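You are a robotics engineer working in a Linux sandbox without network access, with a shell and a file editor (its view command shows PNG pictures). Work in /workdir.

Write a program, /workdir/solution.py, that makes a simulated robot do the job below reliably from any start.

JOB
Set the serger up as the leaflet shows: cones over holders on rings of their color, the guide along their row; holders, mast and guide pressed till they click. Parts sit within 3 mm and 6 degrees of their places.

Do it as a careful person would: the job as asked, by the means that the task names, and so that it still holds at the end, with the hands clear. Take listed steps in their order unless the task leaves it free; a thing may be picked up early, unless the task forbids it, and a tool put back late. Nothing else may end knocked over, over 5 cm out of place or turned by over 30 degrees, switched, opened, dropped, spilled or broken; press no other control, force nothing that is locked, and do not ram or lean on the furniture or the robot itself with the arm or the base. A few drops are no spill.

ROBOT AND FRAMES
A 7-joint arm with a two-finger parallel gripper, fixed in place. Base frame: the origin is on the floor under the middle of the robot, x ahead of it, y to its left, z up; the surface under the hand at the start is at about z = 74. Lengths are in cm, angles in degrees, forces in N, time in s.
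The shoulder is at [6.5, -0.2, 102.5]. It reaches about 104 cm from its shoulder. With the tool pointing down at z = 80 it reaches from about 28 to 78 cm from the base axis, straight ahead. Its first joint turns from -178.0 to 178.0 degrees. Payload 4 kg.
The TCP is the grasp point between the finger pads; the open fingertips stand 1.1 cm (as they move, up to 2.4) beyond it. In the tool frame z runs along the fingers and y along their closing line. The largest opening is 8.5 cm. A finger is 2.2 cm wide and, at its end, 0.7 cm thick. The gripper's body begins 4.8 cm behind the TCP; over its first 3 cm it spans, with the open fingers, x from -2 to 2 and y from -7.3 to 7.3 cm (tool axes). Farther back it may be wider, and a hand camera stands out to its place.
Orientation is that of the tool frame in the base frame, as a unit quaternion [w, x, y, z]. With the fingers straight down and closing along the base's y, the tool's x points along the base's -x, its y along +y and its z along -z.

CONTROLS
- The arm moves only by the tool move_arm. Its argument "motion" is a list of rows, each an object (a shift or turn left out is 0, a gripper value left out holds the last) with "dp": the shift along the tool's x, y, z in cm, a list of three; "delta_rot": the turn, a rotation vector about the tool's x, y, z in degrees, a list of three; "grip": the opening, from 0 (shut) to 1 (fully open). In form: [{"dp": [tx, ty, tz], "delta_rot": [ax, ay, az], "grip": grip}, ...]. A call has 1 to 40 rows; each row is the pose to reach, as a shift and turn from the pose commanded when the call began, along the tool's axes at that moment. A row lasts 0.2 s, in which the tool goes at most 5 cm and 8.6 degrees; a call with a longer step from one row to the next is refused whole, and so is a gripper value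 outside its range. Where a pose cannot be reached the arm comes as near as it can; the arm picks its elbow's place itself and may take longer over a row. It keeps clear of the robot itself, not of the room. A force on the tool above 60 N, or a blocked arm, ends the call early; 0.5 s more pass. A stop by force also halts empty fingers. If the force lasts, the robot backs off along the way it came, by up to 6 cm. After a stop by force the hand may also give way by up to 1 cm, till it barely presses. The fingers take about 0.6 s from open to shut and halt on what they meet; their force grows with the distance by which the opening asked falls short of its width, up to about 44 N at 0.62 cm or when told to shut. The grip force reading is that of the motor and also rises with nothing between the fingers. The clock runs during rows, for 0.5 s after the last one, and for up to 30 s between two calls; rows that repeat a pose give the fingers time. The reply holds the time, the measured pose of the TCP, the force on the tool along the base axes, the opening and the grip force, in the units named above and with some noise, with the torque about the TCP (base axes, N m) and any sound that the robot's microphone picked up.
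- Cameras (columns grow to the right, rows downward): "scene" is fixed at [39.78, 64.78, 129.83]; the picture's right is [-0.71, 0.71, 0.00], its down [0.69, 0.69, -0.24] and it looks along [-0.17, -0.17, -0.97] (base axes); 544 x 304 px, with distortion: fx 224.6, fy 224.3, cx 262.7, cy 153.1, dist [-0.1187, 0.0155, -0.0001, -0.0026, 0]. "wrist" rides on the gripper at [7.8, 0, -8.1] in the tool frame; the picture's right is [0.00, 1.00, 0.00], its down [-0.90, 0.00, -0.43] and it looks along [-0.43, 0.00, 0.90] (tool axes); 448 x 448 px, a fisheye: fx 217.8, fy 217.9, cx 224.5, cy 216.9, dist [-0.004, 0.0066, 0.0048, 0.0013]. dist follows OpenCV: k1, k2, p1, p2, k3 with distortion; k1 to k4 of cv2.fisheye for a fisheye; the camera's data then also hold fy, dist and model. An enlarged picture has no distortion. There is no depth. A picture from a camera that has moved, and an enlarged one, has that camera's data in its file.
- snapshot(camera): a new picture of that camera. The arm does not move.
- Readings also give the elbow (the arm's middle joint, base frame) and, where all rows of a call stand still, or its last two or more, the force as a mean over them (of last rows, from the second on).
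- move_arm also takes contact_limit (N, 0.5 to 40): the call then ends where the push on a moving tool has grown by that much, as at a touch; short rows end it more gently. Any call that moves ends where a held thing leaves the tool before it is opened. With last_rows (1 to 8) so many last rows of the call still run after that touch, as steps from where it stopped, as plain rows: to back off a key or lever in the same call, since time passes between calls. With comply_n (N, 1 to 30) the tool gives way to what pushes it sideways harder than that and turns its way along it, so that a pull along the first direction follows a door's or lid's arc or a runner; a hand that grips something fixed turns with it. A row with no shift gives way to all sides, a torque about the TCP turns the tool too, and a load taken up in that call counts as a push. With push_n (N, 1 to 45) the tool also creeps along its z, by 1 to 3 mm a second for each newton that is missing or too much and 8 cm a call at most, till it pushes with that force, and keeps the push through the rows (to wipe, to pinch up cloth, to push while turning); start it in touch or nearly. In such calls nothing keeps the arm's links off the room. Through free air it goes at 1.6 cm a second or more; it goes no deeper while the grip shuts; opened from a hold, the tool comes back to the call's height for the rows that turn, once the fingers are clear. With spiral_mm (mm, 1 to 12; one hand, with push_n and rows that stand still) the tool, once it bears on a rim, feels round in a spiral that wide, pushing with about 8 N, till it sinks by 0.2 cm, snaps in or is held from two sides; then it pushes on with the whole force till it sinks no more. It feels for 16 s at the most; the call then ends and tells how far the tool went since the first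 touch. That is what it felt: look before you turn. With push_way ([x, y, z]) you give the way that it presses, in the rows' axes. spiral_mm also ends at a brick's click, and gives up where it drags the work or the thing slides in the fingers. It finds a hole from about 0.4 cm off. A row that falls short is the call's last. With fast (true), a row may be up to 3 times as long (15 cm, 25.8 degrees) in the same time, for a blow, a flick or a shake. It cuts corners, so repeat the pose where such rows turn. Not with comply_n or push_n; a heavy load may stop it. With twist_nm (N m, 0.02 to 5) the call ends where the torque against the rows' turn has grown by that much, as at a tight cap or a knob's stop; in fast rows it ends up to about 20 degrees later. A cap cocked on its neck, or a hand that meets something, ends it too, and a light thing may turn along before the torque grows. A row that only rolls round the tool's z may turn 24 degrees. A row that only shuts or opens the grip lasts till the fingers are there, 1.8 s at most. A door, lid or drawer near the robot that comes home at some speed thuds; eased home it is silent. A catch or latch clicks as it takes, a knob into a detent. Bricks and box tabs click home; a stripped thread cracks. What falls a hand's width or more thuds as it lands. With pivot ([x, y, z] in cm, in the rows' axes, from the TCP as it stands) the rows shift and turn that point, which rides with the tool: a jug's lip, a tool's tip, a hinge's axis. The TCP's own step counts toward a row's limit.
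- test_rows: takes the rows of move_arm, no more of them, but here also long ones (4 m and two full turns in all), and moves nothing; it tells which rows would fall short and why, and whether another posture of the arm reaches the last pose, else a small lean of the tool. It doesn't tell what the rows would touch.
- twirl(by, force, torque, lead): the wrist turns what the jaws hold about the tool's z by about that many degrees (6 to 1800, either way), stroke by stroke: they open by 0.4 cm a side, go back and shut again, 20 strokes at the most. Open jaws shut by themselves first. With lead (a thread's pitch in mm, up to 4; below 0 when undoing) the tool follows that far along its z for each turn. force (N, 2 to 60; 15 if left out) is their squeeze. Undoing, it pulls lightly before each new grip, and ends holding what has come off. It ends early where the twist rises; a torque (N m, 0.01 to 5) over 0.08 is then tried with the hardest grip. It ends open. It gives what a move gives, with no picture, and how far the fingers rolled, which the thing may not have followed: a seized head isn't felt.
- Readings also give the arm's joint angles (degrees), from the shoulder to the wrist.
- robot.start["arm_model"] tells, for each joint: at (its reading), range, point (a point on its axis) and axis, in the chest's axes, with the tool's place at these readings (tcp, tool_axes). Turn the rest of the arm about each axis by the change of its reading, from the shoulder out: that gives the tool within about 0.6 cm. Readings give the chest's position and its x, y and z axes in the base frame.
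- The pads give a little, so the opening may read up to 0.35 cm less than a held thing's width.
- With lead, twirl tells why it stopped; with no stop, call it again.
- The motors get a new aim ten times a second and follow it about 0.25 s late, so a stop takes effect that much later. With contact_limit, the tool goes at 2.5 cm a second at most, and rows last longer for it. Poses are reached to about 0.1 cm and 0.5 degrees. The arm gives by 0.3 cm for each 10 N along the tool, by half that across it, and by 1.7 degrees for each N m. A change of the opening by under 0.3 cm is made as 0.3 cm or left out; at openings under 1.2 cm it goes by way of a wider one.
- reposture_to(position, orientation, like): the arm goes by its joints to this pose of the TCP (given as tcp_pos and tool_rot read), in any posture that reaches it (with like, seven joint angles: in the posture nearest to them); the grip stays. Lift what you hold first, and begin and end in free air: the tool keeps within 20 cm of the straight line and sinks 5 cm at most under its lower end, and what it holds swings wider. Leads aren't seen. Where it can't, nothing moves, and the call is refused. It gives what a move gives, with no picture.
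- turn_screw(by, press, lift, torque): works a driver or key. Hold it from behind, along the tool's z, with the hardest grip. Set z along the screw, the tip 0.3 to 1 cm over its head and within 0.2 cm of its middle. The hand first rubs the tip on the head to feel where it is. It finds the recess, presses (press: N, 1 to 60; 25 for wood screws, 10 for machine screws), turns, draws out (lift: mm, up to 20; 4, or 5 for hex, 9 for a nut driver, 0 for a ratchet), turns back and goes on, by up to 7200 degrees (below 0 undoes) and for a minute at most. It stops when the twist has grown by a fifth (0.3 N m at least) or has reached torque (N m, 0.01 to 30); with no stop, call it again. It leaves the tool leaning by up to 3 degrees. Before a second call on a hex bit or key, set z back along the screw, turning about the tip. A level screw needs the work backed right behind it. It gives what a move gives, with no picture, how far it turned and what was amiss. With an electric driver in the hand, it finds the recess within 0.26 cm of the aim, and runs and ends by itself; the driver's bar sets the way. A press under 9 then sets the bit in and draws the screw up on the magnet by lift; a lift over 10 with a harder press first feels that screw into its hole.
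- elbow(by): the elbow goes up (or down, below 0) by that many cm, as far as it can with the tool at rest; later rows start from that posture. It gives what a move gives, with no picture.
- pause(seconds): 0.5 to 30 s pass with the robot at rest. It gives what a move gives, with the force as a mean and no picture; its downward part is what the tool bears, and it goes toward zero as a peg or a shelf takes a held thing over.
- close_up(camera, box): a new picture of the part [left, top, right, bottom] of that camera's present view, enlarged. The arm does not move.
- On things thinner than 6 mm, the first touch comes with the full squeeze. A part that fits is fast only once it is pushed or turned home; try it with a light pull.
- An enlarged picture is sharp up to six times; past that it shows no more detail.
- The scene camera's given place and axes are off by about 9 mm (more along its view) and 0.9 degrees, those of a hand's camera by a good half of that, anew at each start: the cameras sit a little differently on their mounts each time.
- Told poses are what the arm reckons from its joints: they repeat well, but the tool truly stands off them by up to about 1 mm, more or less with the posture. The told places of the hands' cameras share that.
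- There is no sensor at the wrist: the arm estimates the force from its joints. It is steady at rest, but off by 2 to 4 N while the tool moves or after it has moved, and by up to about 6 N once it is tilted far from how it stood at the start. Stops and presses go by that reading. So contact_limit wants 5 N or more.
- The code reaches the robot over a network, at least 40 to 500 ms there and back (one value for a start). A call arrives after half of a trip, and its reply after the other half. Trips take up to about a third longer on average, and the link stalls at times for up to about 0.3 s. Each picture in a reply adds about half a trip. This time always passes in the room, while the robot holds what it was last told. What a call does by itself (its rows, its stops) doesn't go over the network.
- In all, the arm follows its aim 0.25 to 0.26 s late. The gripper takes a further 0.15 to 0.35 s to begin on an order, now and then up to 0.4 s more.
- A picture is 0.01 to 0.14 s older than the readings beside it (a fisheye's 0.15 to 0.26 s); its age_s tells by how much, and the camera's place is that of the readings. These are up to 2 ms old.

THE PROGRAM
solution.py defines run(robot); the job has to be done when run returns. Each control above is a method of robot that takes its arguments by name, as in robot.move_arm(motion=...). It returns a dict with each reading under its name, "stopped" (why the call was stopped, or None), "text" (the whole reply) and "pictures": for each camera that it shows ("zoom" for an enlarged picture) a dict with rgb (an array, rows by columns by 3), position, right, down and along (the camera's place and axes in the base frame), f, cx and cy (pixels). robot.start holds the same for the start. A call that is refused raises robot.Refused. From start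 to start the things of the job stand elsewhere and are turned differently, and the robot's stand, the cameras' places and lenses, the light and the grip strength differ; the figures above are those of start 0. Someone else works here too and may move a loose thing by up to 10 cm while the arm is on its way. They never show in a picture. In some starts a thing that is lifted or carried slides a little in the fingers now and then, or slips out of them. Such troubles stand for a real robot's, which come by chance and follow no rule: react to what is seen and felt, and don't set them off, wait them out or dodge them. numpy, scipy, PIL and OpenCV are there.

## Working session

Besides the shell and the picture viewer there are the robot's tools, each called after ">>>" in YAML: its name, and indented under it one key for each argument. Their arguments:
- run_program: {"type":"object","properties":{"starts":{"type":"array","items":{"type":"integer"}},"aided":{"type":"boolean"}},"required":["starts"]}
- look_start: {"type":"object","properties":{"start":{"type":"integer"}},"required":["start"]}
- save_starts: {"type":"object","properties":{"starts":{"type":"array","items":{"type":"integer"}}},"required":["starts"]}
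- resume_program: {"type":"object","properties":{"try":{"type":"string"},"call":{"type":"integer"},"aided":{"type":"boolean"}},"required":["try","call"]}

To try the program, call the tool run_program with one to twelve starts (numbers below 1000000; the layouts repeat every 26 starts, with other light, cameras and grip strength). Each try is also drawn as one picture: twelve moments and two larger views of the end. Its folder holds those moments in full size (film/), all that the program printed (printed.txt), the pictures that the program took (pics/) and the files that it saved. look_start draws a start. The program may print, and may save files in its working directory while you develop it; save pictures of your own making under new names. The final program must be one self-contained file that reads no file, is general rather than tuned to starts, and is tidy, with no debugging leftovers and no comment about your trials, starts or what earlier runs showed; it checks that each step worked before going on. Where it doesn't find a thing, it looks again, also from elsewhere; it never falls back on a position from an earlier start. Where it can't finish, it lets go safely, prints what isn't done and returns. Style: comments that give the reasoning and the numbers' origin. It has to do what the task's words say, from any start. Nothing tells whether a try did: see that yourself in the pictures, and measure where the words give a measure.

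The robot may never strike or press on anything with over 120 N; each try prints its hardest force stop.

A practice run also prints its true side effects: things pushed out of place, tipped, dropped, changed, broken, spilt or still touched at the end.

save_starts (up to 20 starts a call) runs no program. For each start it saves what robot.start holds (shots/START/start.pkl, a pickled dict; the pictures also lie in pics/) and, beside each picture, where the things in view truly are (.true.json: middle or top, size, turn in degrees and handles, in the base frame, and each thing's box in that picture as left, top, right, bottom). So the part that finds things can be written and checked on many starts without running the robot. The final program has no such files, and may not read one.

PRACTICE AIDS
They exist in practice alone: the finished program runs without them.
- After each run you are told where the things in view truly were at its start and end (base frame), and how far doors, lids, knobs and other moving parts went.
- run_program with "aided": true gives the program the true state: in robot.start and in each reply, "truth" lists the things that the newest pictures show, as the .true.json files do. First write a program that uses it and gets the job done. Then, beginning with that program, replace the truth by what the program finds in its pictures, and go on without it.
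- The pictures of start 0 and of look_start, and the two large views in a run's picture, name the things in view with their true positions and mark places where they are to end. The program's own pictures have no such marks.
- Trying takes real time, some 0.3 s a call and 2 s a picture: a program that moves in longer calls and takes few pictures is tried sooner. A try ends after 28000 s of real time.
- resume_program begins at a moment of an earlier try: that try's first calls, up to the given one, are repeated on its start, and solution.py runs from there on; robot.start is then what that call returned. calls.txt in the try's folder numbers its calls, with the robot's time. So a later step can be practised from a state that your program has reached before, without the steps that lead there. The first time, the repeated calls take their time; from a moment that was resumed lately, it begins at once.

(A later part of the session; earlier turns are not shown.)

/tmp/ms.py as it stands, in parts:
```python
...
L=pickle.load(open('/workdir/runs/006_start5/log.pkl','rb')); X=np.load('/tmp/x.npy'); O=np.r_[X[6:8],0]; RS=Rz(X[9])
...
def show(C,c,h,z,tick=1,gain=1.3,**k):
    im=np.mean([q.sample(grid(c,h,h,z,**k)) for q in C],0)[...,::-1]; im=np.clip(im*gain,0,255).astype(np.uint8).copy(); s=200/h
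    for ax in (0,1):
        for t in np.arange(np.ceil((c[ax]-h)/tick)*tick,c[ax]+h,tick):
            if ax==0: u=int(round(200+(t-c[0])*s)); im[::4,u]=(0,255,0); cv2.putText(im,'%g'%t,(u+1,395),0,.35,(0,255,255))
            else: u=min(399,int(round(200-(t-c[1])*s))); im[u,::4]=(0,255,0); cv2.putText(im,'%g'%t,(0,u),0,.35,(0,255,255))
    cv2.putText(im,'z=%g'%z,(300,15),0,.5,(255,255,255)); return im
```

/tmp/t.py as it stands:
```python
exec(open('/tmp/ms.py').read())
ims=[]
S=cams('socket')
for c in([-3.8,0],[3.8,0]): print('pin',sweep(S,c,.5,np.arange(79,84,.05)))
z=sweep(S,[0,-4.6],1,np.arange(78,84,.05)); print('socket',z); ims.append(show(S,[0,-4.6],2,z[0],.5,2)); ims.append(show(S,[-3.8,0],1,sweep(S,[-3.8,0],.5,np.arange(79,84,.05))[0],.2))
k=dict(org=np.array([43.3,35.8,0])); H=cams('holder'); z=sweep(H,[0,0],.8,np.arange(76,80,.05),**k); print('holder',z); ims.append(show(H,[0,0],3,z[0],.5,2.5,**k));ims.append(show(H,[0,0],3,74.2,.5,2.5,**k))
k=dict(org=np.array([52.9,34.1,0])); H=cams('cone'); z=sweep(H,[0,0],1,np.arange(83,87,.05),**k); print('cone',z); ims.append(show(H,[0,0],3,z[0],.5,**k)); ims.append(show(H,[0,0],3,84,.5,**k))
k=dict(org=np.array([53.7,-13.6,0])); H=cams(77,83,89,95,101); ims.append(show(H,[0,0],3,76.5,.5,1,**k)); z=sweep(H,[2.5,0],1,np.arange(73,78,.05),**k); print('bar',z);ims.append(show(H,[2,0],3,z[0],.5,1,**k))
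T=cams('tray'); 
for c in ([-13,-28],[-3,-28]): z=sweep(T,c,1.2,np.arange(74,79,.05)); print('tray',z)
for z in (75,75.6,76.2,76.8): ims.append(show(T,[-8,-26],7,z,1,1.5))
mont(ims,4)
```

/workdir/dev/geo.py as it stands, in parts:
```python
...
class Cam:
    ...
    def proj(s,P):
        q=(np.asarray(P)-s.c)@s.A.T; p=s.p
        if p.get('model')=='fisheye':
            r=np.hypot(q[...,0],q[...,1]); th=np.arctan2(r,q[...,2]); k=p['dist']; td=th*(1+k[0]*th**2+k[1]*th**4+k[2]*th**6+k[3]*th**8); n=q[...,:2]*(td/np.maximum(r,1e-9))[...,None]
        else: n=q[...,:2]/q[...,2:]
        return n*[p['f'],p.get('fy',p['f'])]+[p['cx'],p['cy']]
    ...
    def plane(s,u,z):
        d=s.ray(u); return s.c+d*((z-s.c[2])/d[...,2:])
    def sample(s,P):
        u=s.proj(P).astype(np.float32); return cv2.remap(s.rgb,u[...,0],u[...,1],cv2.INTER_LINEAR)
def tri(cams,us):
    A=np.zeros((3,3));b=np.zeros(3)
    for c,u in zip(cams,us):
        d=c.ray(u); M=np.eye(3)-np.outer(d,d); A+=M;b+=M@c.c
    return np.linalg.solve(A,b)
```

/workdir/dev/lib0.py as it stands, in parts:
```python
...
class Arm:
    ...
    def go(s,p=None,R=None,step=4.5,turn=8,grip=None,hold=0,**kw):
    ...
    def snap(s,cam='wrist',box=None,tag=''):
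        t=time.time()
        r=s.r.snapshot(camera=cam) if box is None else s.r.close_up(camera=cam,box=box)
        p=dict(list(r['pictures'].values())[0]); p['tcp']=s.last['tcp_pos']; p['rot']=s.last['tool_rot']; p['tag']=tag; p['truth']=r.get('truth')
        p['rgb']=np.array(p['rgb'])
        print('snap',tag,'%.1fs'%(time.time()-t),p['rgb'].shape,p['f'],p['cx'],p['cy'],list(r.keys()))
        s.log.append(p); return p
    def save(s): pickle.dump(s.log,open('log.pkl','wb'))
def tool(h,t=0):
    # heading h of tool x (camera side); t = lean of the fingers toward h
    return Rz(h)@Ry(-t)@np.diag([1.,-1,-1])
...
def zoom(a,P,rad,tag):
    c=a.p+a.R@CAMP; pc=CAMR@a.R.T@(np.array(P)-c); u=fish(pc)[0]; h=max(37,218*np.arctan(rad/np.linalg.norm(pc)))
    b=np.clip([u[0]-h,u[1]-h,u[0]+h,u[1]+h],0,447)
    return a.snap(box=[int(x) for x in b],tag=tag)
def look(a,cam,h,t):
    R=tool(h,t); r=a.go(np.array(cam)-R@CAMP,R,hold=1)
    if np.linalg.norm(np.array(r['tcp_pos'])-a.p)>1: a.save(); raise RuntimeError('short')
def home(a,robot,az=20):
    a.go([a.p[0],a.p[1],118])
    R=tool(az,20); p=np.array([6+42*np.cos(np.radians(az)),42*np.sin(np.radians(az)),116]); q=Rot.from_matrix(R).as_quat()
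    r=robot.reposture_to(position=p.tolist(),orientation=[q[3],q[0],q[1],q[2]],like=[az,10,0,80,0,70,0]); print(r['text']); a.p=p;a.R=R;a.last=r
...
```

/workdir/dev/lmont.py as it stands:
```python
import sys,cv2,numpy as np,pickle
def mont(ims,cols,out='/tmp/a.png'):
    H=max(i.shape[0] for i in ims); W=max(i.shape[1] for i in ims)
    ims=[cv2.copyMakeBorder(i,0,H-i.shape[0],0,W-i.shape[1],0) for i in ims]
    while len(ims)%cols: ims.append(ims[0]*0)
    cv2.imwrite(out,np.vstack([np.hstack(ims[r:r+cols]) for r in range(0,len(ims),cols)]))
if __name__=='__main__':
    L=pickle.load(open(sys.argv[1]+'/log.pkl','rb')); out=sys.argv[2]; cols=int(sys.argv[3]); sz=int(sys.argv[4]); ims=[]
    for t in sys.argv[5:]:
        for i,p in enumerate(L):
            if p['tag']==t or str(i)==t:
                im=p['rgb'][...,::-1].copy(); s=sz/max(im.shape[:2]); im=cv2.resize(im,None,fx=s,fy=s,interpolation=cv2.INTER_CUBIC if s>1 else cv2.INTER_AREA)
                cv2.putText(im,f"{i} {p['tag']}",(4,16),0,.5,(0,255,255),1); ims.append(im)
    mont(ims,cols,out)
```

View /tmp/a.png

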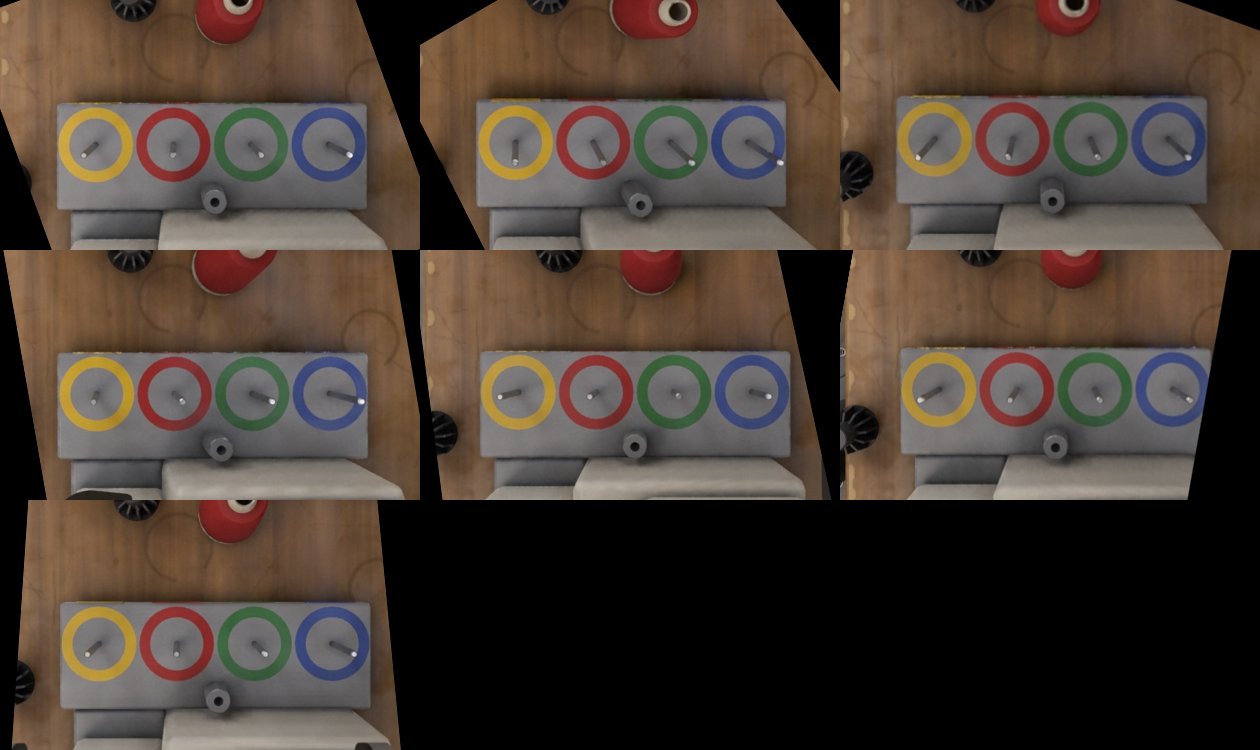

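View /tmp/b.png

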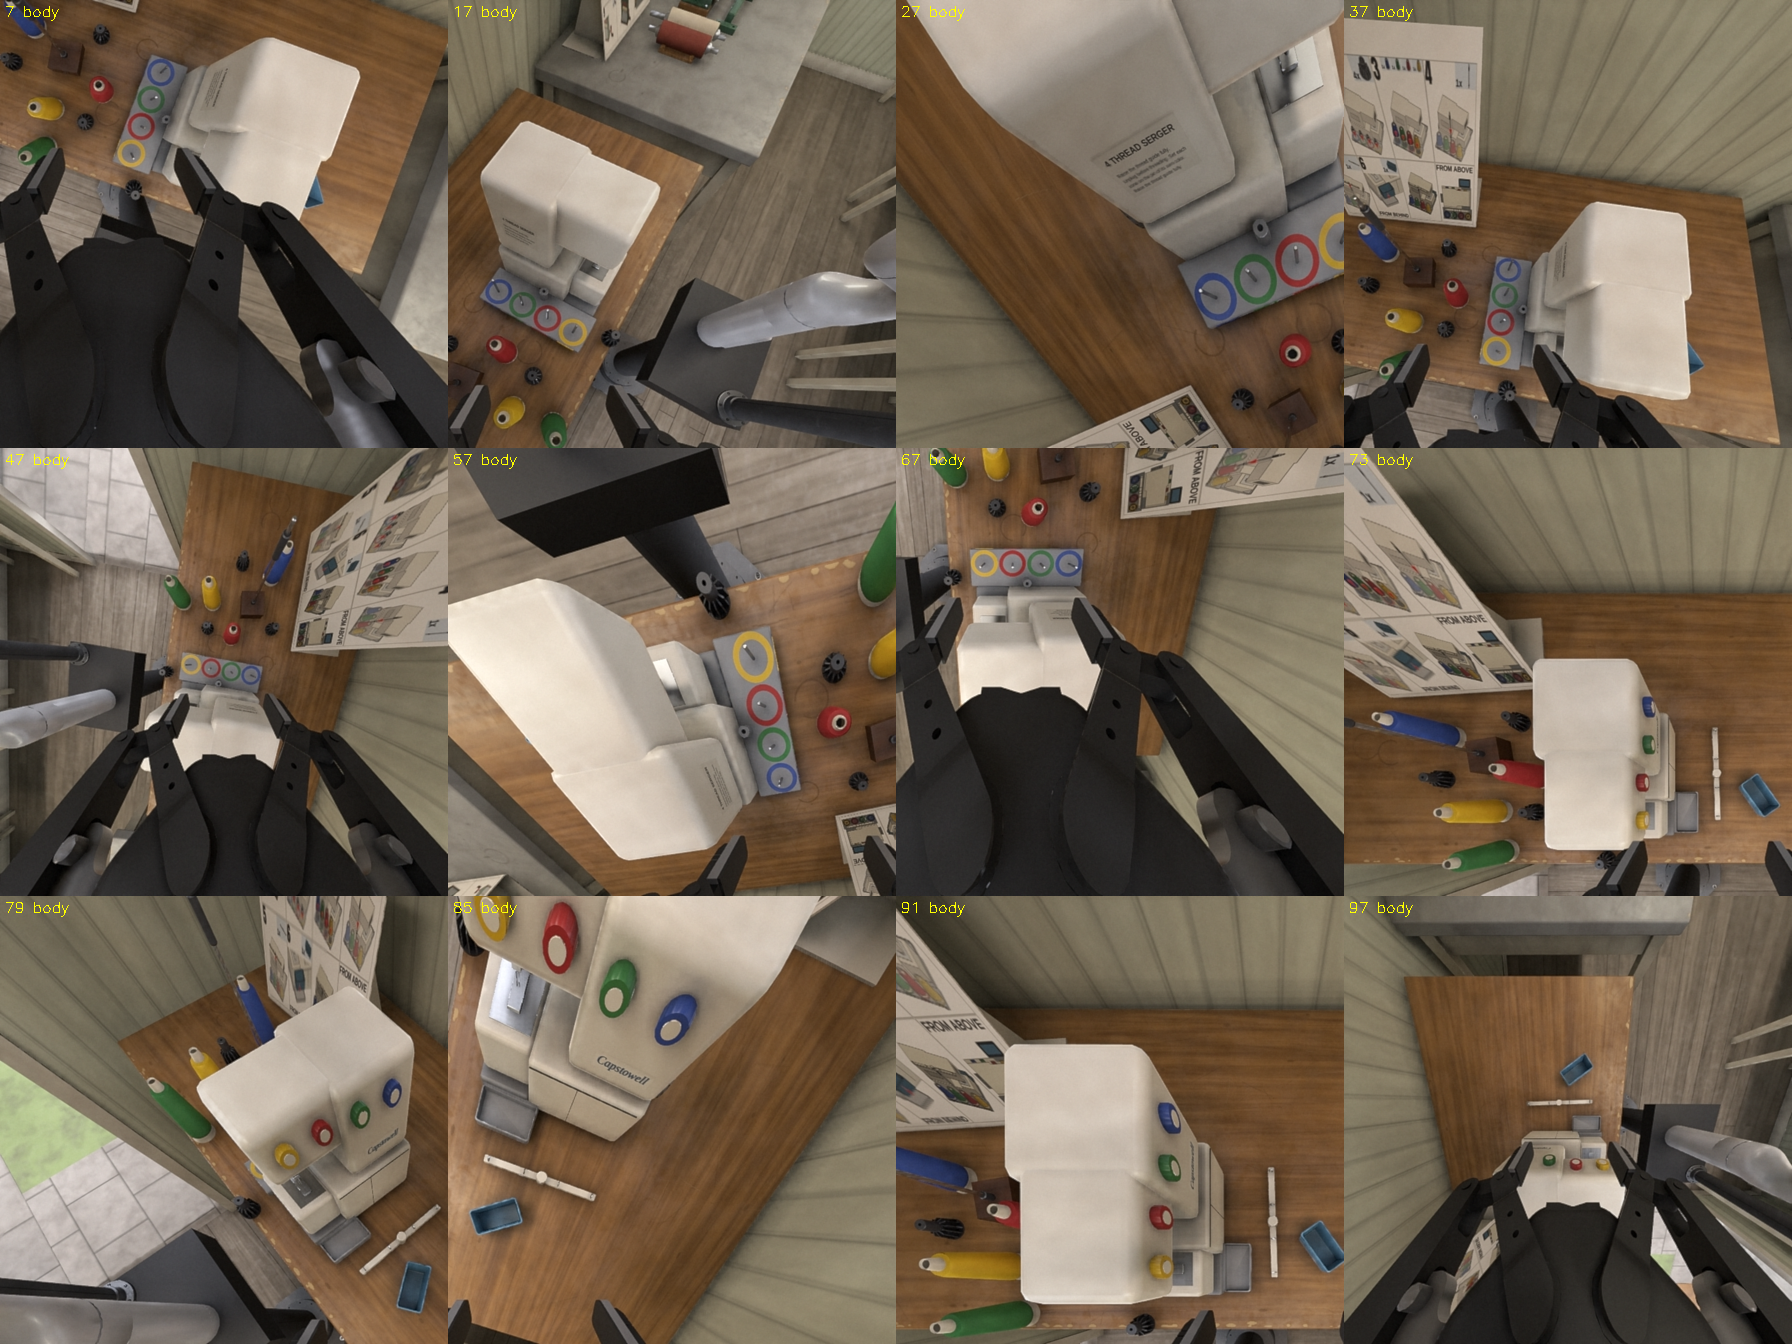

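```bash
cd /workdir && sed -i 's/u=int(round(200+(t-c\[0\])\*s))/u=min(399,int(round(200+(t-c[0])*s)))/' /tmp/ms.py && python3 /tmp/t.py; cat > /tmp/t2.py <<'E'
exec(open('/tmp/ms.py').read())
def T(n,**k):
    C=[Cam(L[int(i[1:])],X[:6]) for i in k]; U=[np.array(u)%448 for u in k.values()]; P=tri(C,U); print(n,RS.T@(P-O),[np.round(np.linalg.norm(c.proj(P)-u),1) for c,u in zip(C,U)])
T('top far back',i7=(268,39),i17=(526,122),i37=(1596,204),i73=(1536,661),i91=(1008,1047))
T('top far front',i7=(358,70),i17=(588,146),i37=(1685,215),i73=(1634,661),i91=(1135,1047))
T('top near back',i17=(634,240),i37=(1586,388),i73=(1547,847),i91=(1023,1301),i79=(199,1086))
T('top near front',i17=(659,188),i37=(1688,396),i73=(1628,848),i91=(1135,1301),i79=(226,1126))
T('step back',i17=(558,202),i37=(1592,288),i73=(1536,755),i91=(1008,1172))
T('yellow dial',i73=(1643,820),i91=(1163,1267),i79=(289,1159))
T('blue dial',i73=(1650,707),i91=(1172,1118),i79=(394,1095),i85=(677,1027))
T('front low corner',i73=(1674,714),i91=(1222,1150),i85=(614,1140))
T('leaflet bottom right',i37=(1476,226),i47=(292,651),i67=(1121,517),i27=(1189,386))
T('leaflet bottom left',i47=(325,529),i57=(0,0)) if 0 else 0
print(RS.T@(Cam(L[47],X[:6]).plane((325,529-448),74.3)-O))
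T('leaflet top right',i37=(1482,28),i47=(447,655))
s=pickle.load(open('/workdir/shots/5/start.pkl','rb'))
import json
p=json.load(open('/workdir/runs/003_start5/pics/003_zoom.json')); p={k:np.array(v) for k,v in p.items()}; p['rgb']=0
print(RS.T@(tri([Cam(p),Cam(L[37],X[:6])],[((1463-816)/1.5,20/1.5),(1482%448,28)])-O))
E
python3 /tmp/t2.py
```

```text
pin (np.float64(82.15), np.float64(0.72))
pin (np.float64(82.2), np.float64(0.86))
socket (np.float64(80.1), np.float64(0.96))
holder (np.float64(77.95), np.float64(0.98))
cone (np.float64(84.85), np.float64(0.94))
bar (np.float64(75.05), np.float64(0.97))
tray (np.float64(76.0), np.float64(0.83))
tray (np.float64(75.95), np.float64(0.93))
top far back [10.811 -9.959 99.77 ] [np.float64(27.9), np.float64(44.0), np.float64(22.5), np.float64(7.0), np.float64(18.6)]
top far front [  9.801 -21.509  98.655] [np.float64(26.4), np.float64(53.6), np.float64(20.7), np.float64(20.6), np.float64(24.4)]
top near back [-12.095  -9.173  97.296] [np.float64(4.7), np.float64(7.2), np.float64(2.3), np.float64(1.1), np.float64(5.7)]
top near front [-11.841 -20.201  97.885] [np.float64(4.6), np.float64(4.4), np.float64(4.5), np.float64(8.6), np.float64(19.1)]
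step back [ 0.287 -8.882 97.996] [np.float64(2.8), np.float64(5.8), np.float64(2.4), np.float64(4.8)]
yellow dial [ -8.397 -21.488  94.075] [np.float64(0.4), np.float64(0.3), np.float64(0.7)]
blue dial [  9.432 -22.58   94.101] [np.float64(1.8), np.float64(0.3), np.float64(0.3), np.float64(3.4)]
front low corner [ 12.845 -25.563  83.117] [np.float64(7.1), np.float64(2.3), np.float64(13.1)]
leaflet bottom right [26.651 12.254 73.654] [np.float64(0.7), np.float64(0.5), np.float64(1.3), np.float64(0.4)]
[28.047 56.45  74.3  ]
leaflet top right [ 24.594   9.295 105.097] [np.float64(13.7), np.float64(17.2)]
[ 41.053  13.239 100.009]
```

View /tmp/a.png

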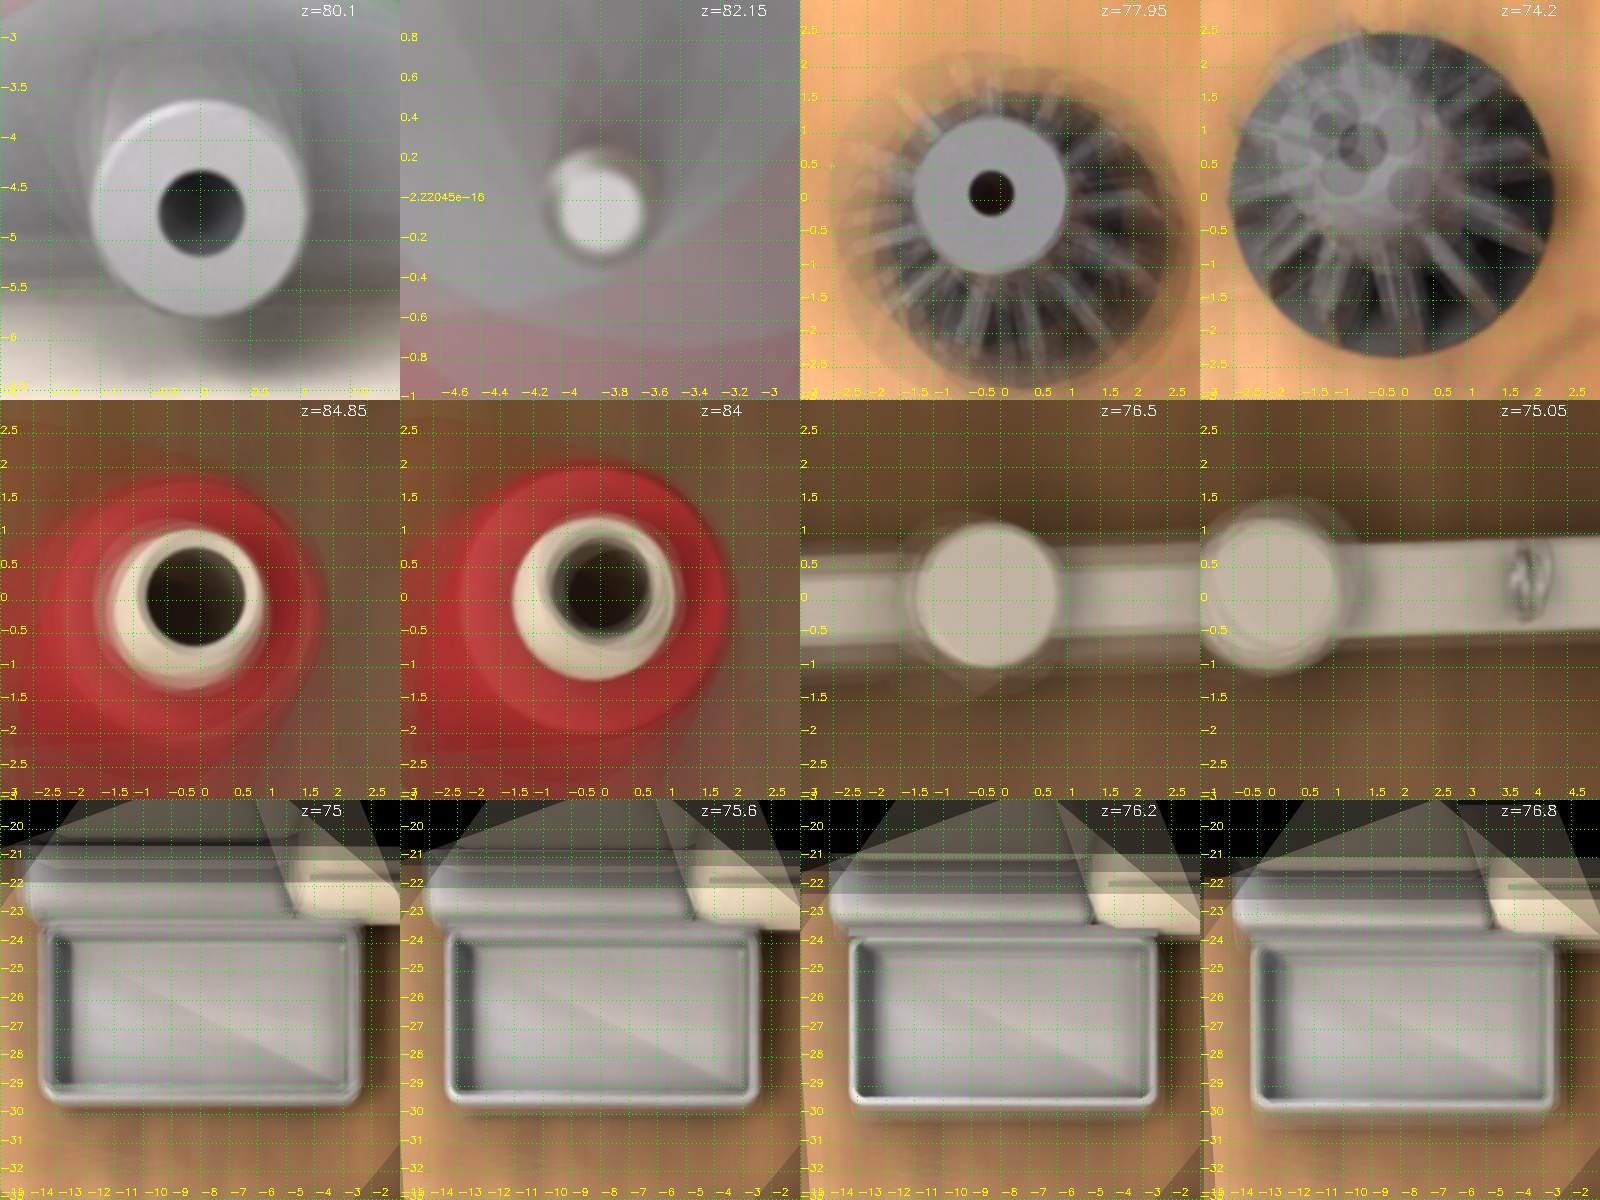

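```bash
cd /workdir && cat dev/lib0.py > solution.py; cat >> solution.py <<'E'
def sz(a,P,rad,tag):
    p=a.r.start['pictures']['scene']; q=np.array([p['right'],p['down'],p['along']])@(np.array(P)-p['position']); n=q[:2]/q[2]; r2=n@n; u=n*(1+p['dist'][0]*r2+p['dist'][1]*r2*r2)*p['f']+[p['cx'],p['cy']]; h=p['f']*rad/np.linalg.norm(q)
    a.snap('scene',box=[int(max(0,u[0]-h)),int(max(0,u[1]-h)),int(min(543,u[0]+h)),int(min(303,u[1]+h))],tag=tag)
def run(robot):
    a=Arm(robot); home(a,robot)
    # side views
    look(a,(45,-25,115),-10,25); look(a,(40,-36,100),50,35); look(a,(40,-36,93),50,40); zoom(a,[47.6,-24.3,76.5],6,'catcher');  zoom(a,[53.7,-13.6,75.2],4,'guide'); zoom(a,[45,0,86],14,'body'); zoom(a,[43.3,-5.7,76],6,'tray')
    look(a,(42,-30,105),0,25); look(a,(42,-16,105),-50,25);look(a,(41,-16,93),-50,20); zoom(a,[47.6,-24.3,76.5],6,'catcher')
    look(a,(42,-16,105),-50,25); look(a,(50,-32,105),50,10); look(a,(56,-34,105),120,0); look(a,(53,-32,92),120,0); zoom(a,[47.6,-24.3,76.5],6,'catcher')
    look(a,(50,-32,115),50,10); look(a,(40,-6,120),0,25); a.snap(tag='F'); zoom(a,[45,0,86],14,'body');  look(a,(50,0,120),0,25); zoom(a,[51,0,90],16,'body'); look(a,(50,14,120),0,25); zoom(a,[51,14,90],16,'body')
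    look(a,(50,30,115),30,30); look(a,(48,32,105),50,40); zoom(a,[58.2,46.4,97],3,'mast'); zoom(a,[58.2,46.4,87],13,'mast'); zoom(a,[58.2,46.4,77],5,'mast'); zoom(a,[63.6,58.3,79.6],6,'cone'); zoom(a,[67.8,39.9,76],3,'holder'); zoom(a,[52.2,60.8,76],3,'holder'); zoom(a,[82,60,80],7,'leaf')
    sz(a,[58.2,46.4,97],3,'mast');sz(a,[58.2,46.4,78],3,'mast');sz(a,[63.6,58.3,79.6],6,'cone');sz(a,[67.8,39.9,76],3,'holder')
    a.go([50,40,112],tool(70,0)); 
    for h in (70,160):
        a.go(R=tool(h,0))
        for g in (1,.6,.25,0):
            a.go(grip=g,hold=1); sz(a,[50,40,120],13,'hand')
            if h==70: a.snap(tag='fing')
    a.save()
E
```

```text
(no output)
```

>>> run_program:
  starts: [5]
  aided: true

```text
start 5: the program ran to its end; ended at 97 s after 62 calls; force stops 0; side effects: none; picture: runs/007_start5/film.png
truly, at the start (base frame, cm): serger cone middle [43.6, 45.7, 79.6], turned -133.0 degrees; serger cone middle [52.9, 34.1, 79.6], turned -110.0 degrees; serger cone middle [32.6, 43.9, 79.6], turned 130.0 degrees; serger cone middle [63.6, 58.3, 79.6], turned 103.0 degrees; trim catcher middle [47.6, -24.3, 76.5], turned -144.0 degrees; cone holder middle [43.3, 35.8, 76.0], turned 160.0 degrees; cone holder middle [30.1, 16.4, 76.0], turned -26.0 degrees; cone holder middle [52.2, 60.8, 76.0], turned 129.0 degrees; cone holder middle [67.8, 39.9, 76.0], turned 42.0 degrees; thread mast middle [58.2, 46.4, 87.0], turned -81.0 degrees; thread guide middle [53.7, -13.6, 75.2], turned 2.0 degrees
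truly, at the end (base frame, cm): serger cone middle [43.6, 45.7, 79.6], turned -133.0 degrees; serger cone middle [52.9, 34.1, 79.6], turned -110.0 degrees; serger cone middle [32.6, 43.9, 79.6], turned 130.0 degrees; serger cone middle [63.6, 58.3, 79.6], turned 103.0 degrees; trim catcher middle [47.6, -24.3, 76.5], turned -144.0 degrees; cone holder middle [43.3, 35.8, 76.0], turned 160.0 degrees; cone holder middle [30.1, 16.4, 76.0], turned -26.0 degrees; cone holder middle [52.2, 60.8, 76.0], turned 129.0 degrees; cone holder middle [67.8, 39.9, 76.0], turned 42.0 degrees; thread mast middle [58.2, 46.4, 87.0], turned -81.0 degrees; thread guide middle [53.7, -13.6, 75.2], turned 2.0 degrees; mast block middle [58.2, 46.4, 75.7], turned -81.0 degrees
.8s | time_s: 86.0; tcp_pos: [49.98, 39.97, 112.03]; tool_rot: [0.0, 0.174, 0.985, 0.003]; ft_force: [1.5, -1.7, 0.7]; ft_torque: [0.25, 0.25, 0.1]; grip_width: 0.0; finger_force: 34.6; joint angles: [36.0, 47.1, -30.1, 24.0, 23.1, 111.1, 111.3] | None [("joints allow a turn about the tool's z of", [290.0, -60.0])]
go [ 50.  40. 112.] {} 0.9s | time_s: 88.1; tcp_pos: [49.98, 39.98, 112.01]; tool_rot: [0.0, 0.176, 0.984, 0.002]; ft_force: [1.5, -1.7, 0.7]; mean force: [1.53, -1.7, 0.71]; ft_torque: [0.25, 0.26, 0.09]; grip_width: 8.48; finger_force: 0.1; joint angles: [36.1, 47.2, -30.0, 23.9, 23.1, 111.1, 111.1] | None [('mean force', [1.53, -1.7, 0.71]), ("joints allow a turn about the tool's z of", [290.0, -60.0])]
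snap hand 0.6s (307, 544, 3) 368.2 157.0 288.0 ['stopped', 'text', '1.64 times; it has an f, cx and cy of its own', 'truth', 'pictures']
go [ 50.  40. 112.] {} 0.7s | time_s: 90.7; tcp_pos: [49.98, 39.98, 112.01]; tool_rot: [0.0, 0.176, 0.984, 0.002]; ft_force: [1.5, -1.7, 0.7]; mean force: [1.51, -1.69, 0.7]; ft_torque: [0.24, 0.25, 0.1]; grip_width: 5.08; finger_force: 0.0; joint angles: [36.1, 47.2, -30.0, 23.9, 23.1, 111.1, 111.1] | None [('mean force', [1.51, -1.69, 0.7]), ("joints allow a turn about the tool's z of", [290.0, -60.0])]
snap hand 0.5s (307, 544, 3) 368.2 157.0 288.0 ['stopped', 'text', '1.64 times; it has an f, cx and cy of its own', 'truth', 'pictures']
go [ 50.  40. 112.] {} 0.7s | time_s: 93.3; tcp_pos: [49.98, 39.98, 112.01]; tool_rot: [0.0, 0.176, 0.984, 0.002]; ft_force: [1.5, -1.7, 0.7]; mean force: [1.5, -1.68, 0.7]; ft_torque: [0.23, 0.25, 0.1]; grip_width: 2.08; finger_force: 0.2; joint angles: [36.1, 47.2, -30.0, 23.9, 23.1, 111.1, 111.1] | None [('mean force', [1.5, -1.68, 0.7]), ("joints allow a turn about the tool's z of", [290.0, -60.0])]
snap hand 0.6s (307, 544, 3) 368.2 157.0 288.0 ['stopped', 'text', '1.64 times; it has an f, cx and cy of its own', 'truth', 'pictures']
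go [ 50.  40. 112.] {} 0.8s | time_s: 95.8; tcp_pos: [49.98, 39.98, 112.01]; tool_rot: [0.0, 0.176, 0.984, 0.002]; ft_force: [1.5, -1.6, 0.7]; mean force: [1.48, -1.7, 0.75]; ft_torque: [0.23, 0.25, 0.1]; grip_width: 0.0; finger_force: 36.6; joint angles: [36.1, 47.2, -30.0, 23.9, 23.1, 111.1, 111.1] | None [('mean force', [1.48, -1.7, 0.75]), ("joints allow a turn about the tool's z of", [290.0, -60.0])]
snap hand 0.5s (307, 544, 3) 368.2 157.0 288.0 ['stopped', 'text', '1.64 times; it has an f, cx and cy of its own', 'truth', 'pictures']
```

```bash
cd /workdir && python3 dev/lmont.py runs/007_start5 /tmp/a.png 5 380 catcher guide tray mast cone holder leaf; python3 dev/lmont.py runs/007_start5 /tmp/b.png 4 448 hand fing
```

```text
(no output)
```

View /tmp/a.png

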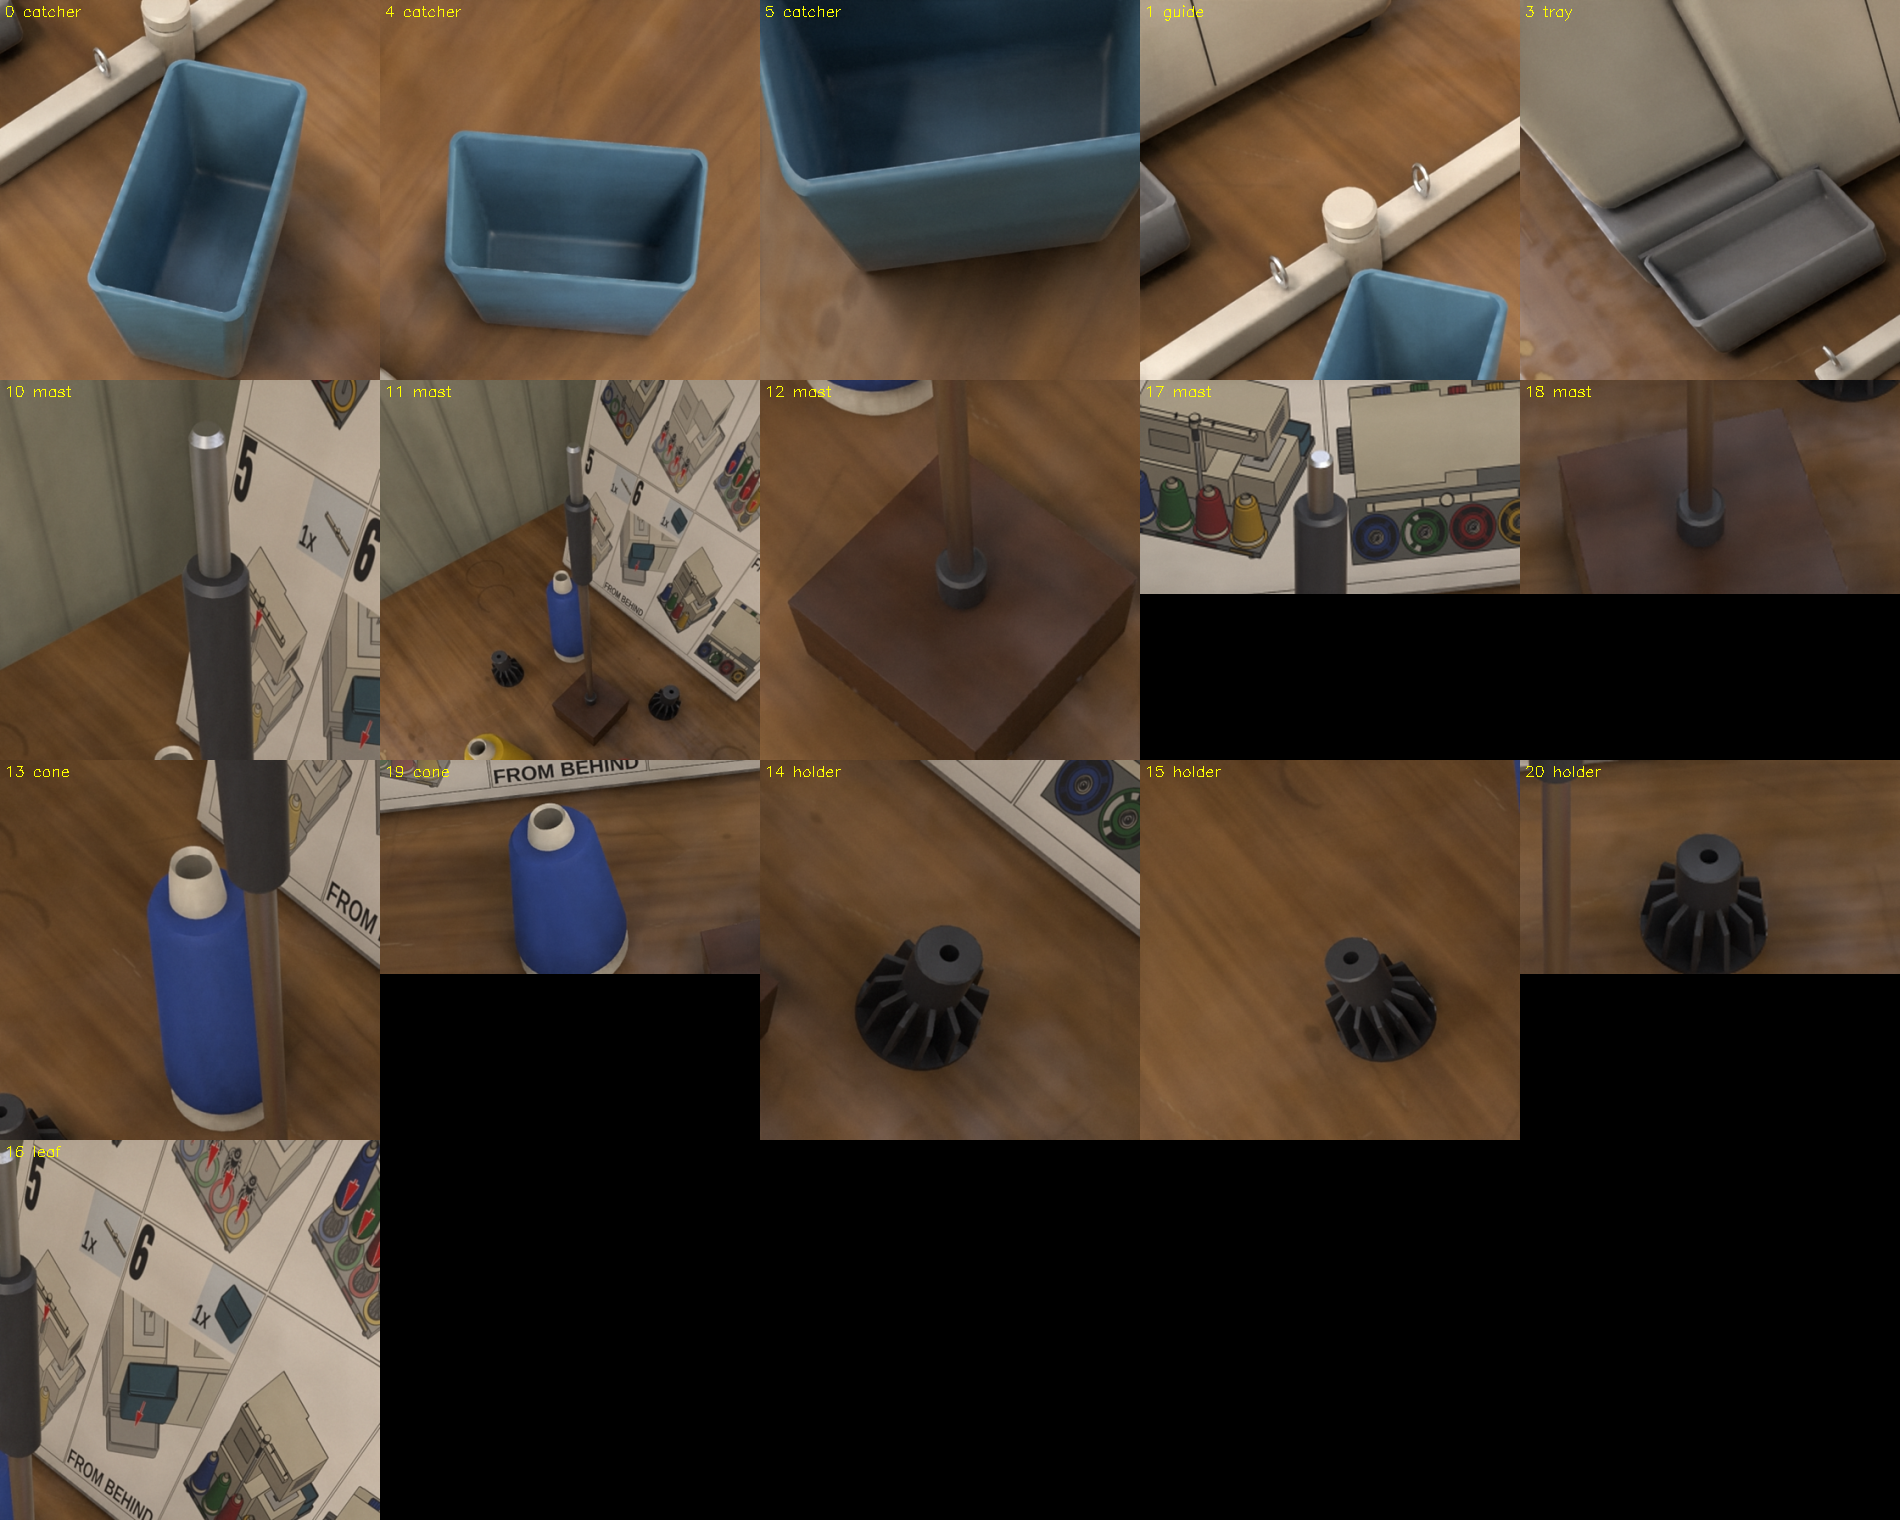

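```bash
cd /workdir && cat > /tmp/t.py <<'E'
exec(open('/tmp/ms.py').read())
L6=L; L=pickle.load(open('/workdir/runs/007_start5/log.pkl','rb'))
def base(p,S=1.3):
    c=Cam(p,X[:6] if p['rgb'].shape[1]==448 else np.zeros(6)); return c,cv2.resize(np.clip(p['rgb'][...,::-1]*1.3,0,255).astype(np.uint8),None,fx=S,fy=S),S
def poly(c,im,S,P,col=(0,255,0)):
    cv2.polylines(im,[np.round(((c.proj(P)+.5)*S-.5)*16).astype(np.int32)],True,col,1,cv2.LINE_AA,4)
a=np.radians(np.arange(0,360,10))
def lathe(p,xy,prof):
    c,im,S=base(p)
    for z,r in prof: poly(c,im,S,np.c_[xy[0]+r*np.cos(a),xy[1]+r*np.sin(a),z+0*a])
    return im
def boxes(p,B,R=RS,O=O):
    c,im,S=base(p)
    for x0,x1,y0,y1,z0,z1 in B:
        for z in(z0,z1): poly(c,im,S,np.array([[x0,y0,z],[x1,y0,z],[x1,y1,z],[x0,y1,z]])@R.T+O,(0,255,0) if z==z1 else (0,0,255))
        for x in(x0,x1):
            for y in(y0,y1): poly(c,im,S,np.array([[x,y,z0],[x,y,z1]])@R.T+O,(255,0,0))
    return im
M=[(74.8+z,r) for z,r in[(2.6,.7),(3.6,.7),(18.4,.8),(22.2,.8),(22.4,.6),(24.2,.4),(24.4,.3)]]
C=[(74+z,r) for z,r in[(0,3.1),(.8,3.05),(9.4,2.2),(10,1.7),(10,1.25),(11.2,1.0)]]
H=[(74+z,r) for z,r in[(0,2.45),(2.4,1.85),(2.7,1.2),(4,1.2)]]
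B=[(-12.5,12.5,-20.5,-9,88,98.5),(0,12.5,-21.5,-8,83,98.5),(-4.5,12.5,-23.5,-6,75,83),(-13,-4.5,-21,-8.5,77,83),(-15.2,15.2,-6,4.1,76,77.2),(12.5,15,-19,-11,86,94)]
ims=[lathe(L[10],(58.1,46.45),M),lathe(L[11],(58.1,46.45),M),lathe(L[12],(58.1,46.45),M),lathe(L[13],(63.5,58.35),C),lathe(L[14],(67.7,39.95),H),boxes(L[2],B),boxes(L6[17],B),boxes(L6[79],B),boxes(L6[27],B)]
mont(ims,3)
ims=[]
for p in L:
    if p['tag']=='hand':
        R=Rot.from_quat(np.roll(p['rot'],-1)).as_matrix(); c=Cam(p); k=0 if len(ims)<4 else 1
        s,z=np.meshgrid(np.arange(-11,11,.05),np.arange(-22,4,.05)); im=np.clip(c.sample(np.array(p['tcp'])+s[...,None]*R[:,k]+z[...,None]*R[:,2])[...,::-1]*1.6,0,255).astype(np.uint8).copy(); im[::40,::3]=(0,255,0); im[::3,20::40]=(0,255,0); im[440]=255; im[:,220]=255; ims.append(im)
mont([ims[i] for i in (0,4,5,6)]+[p['rgb'][...,::-1] for p in L if p['tag']=='fing'],4,'/tmp/b.png')
E
python3 /tmp/t.py
```

```text
(no output)
```

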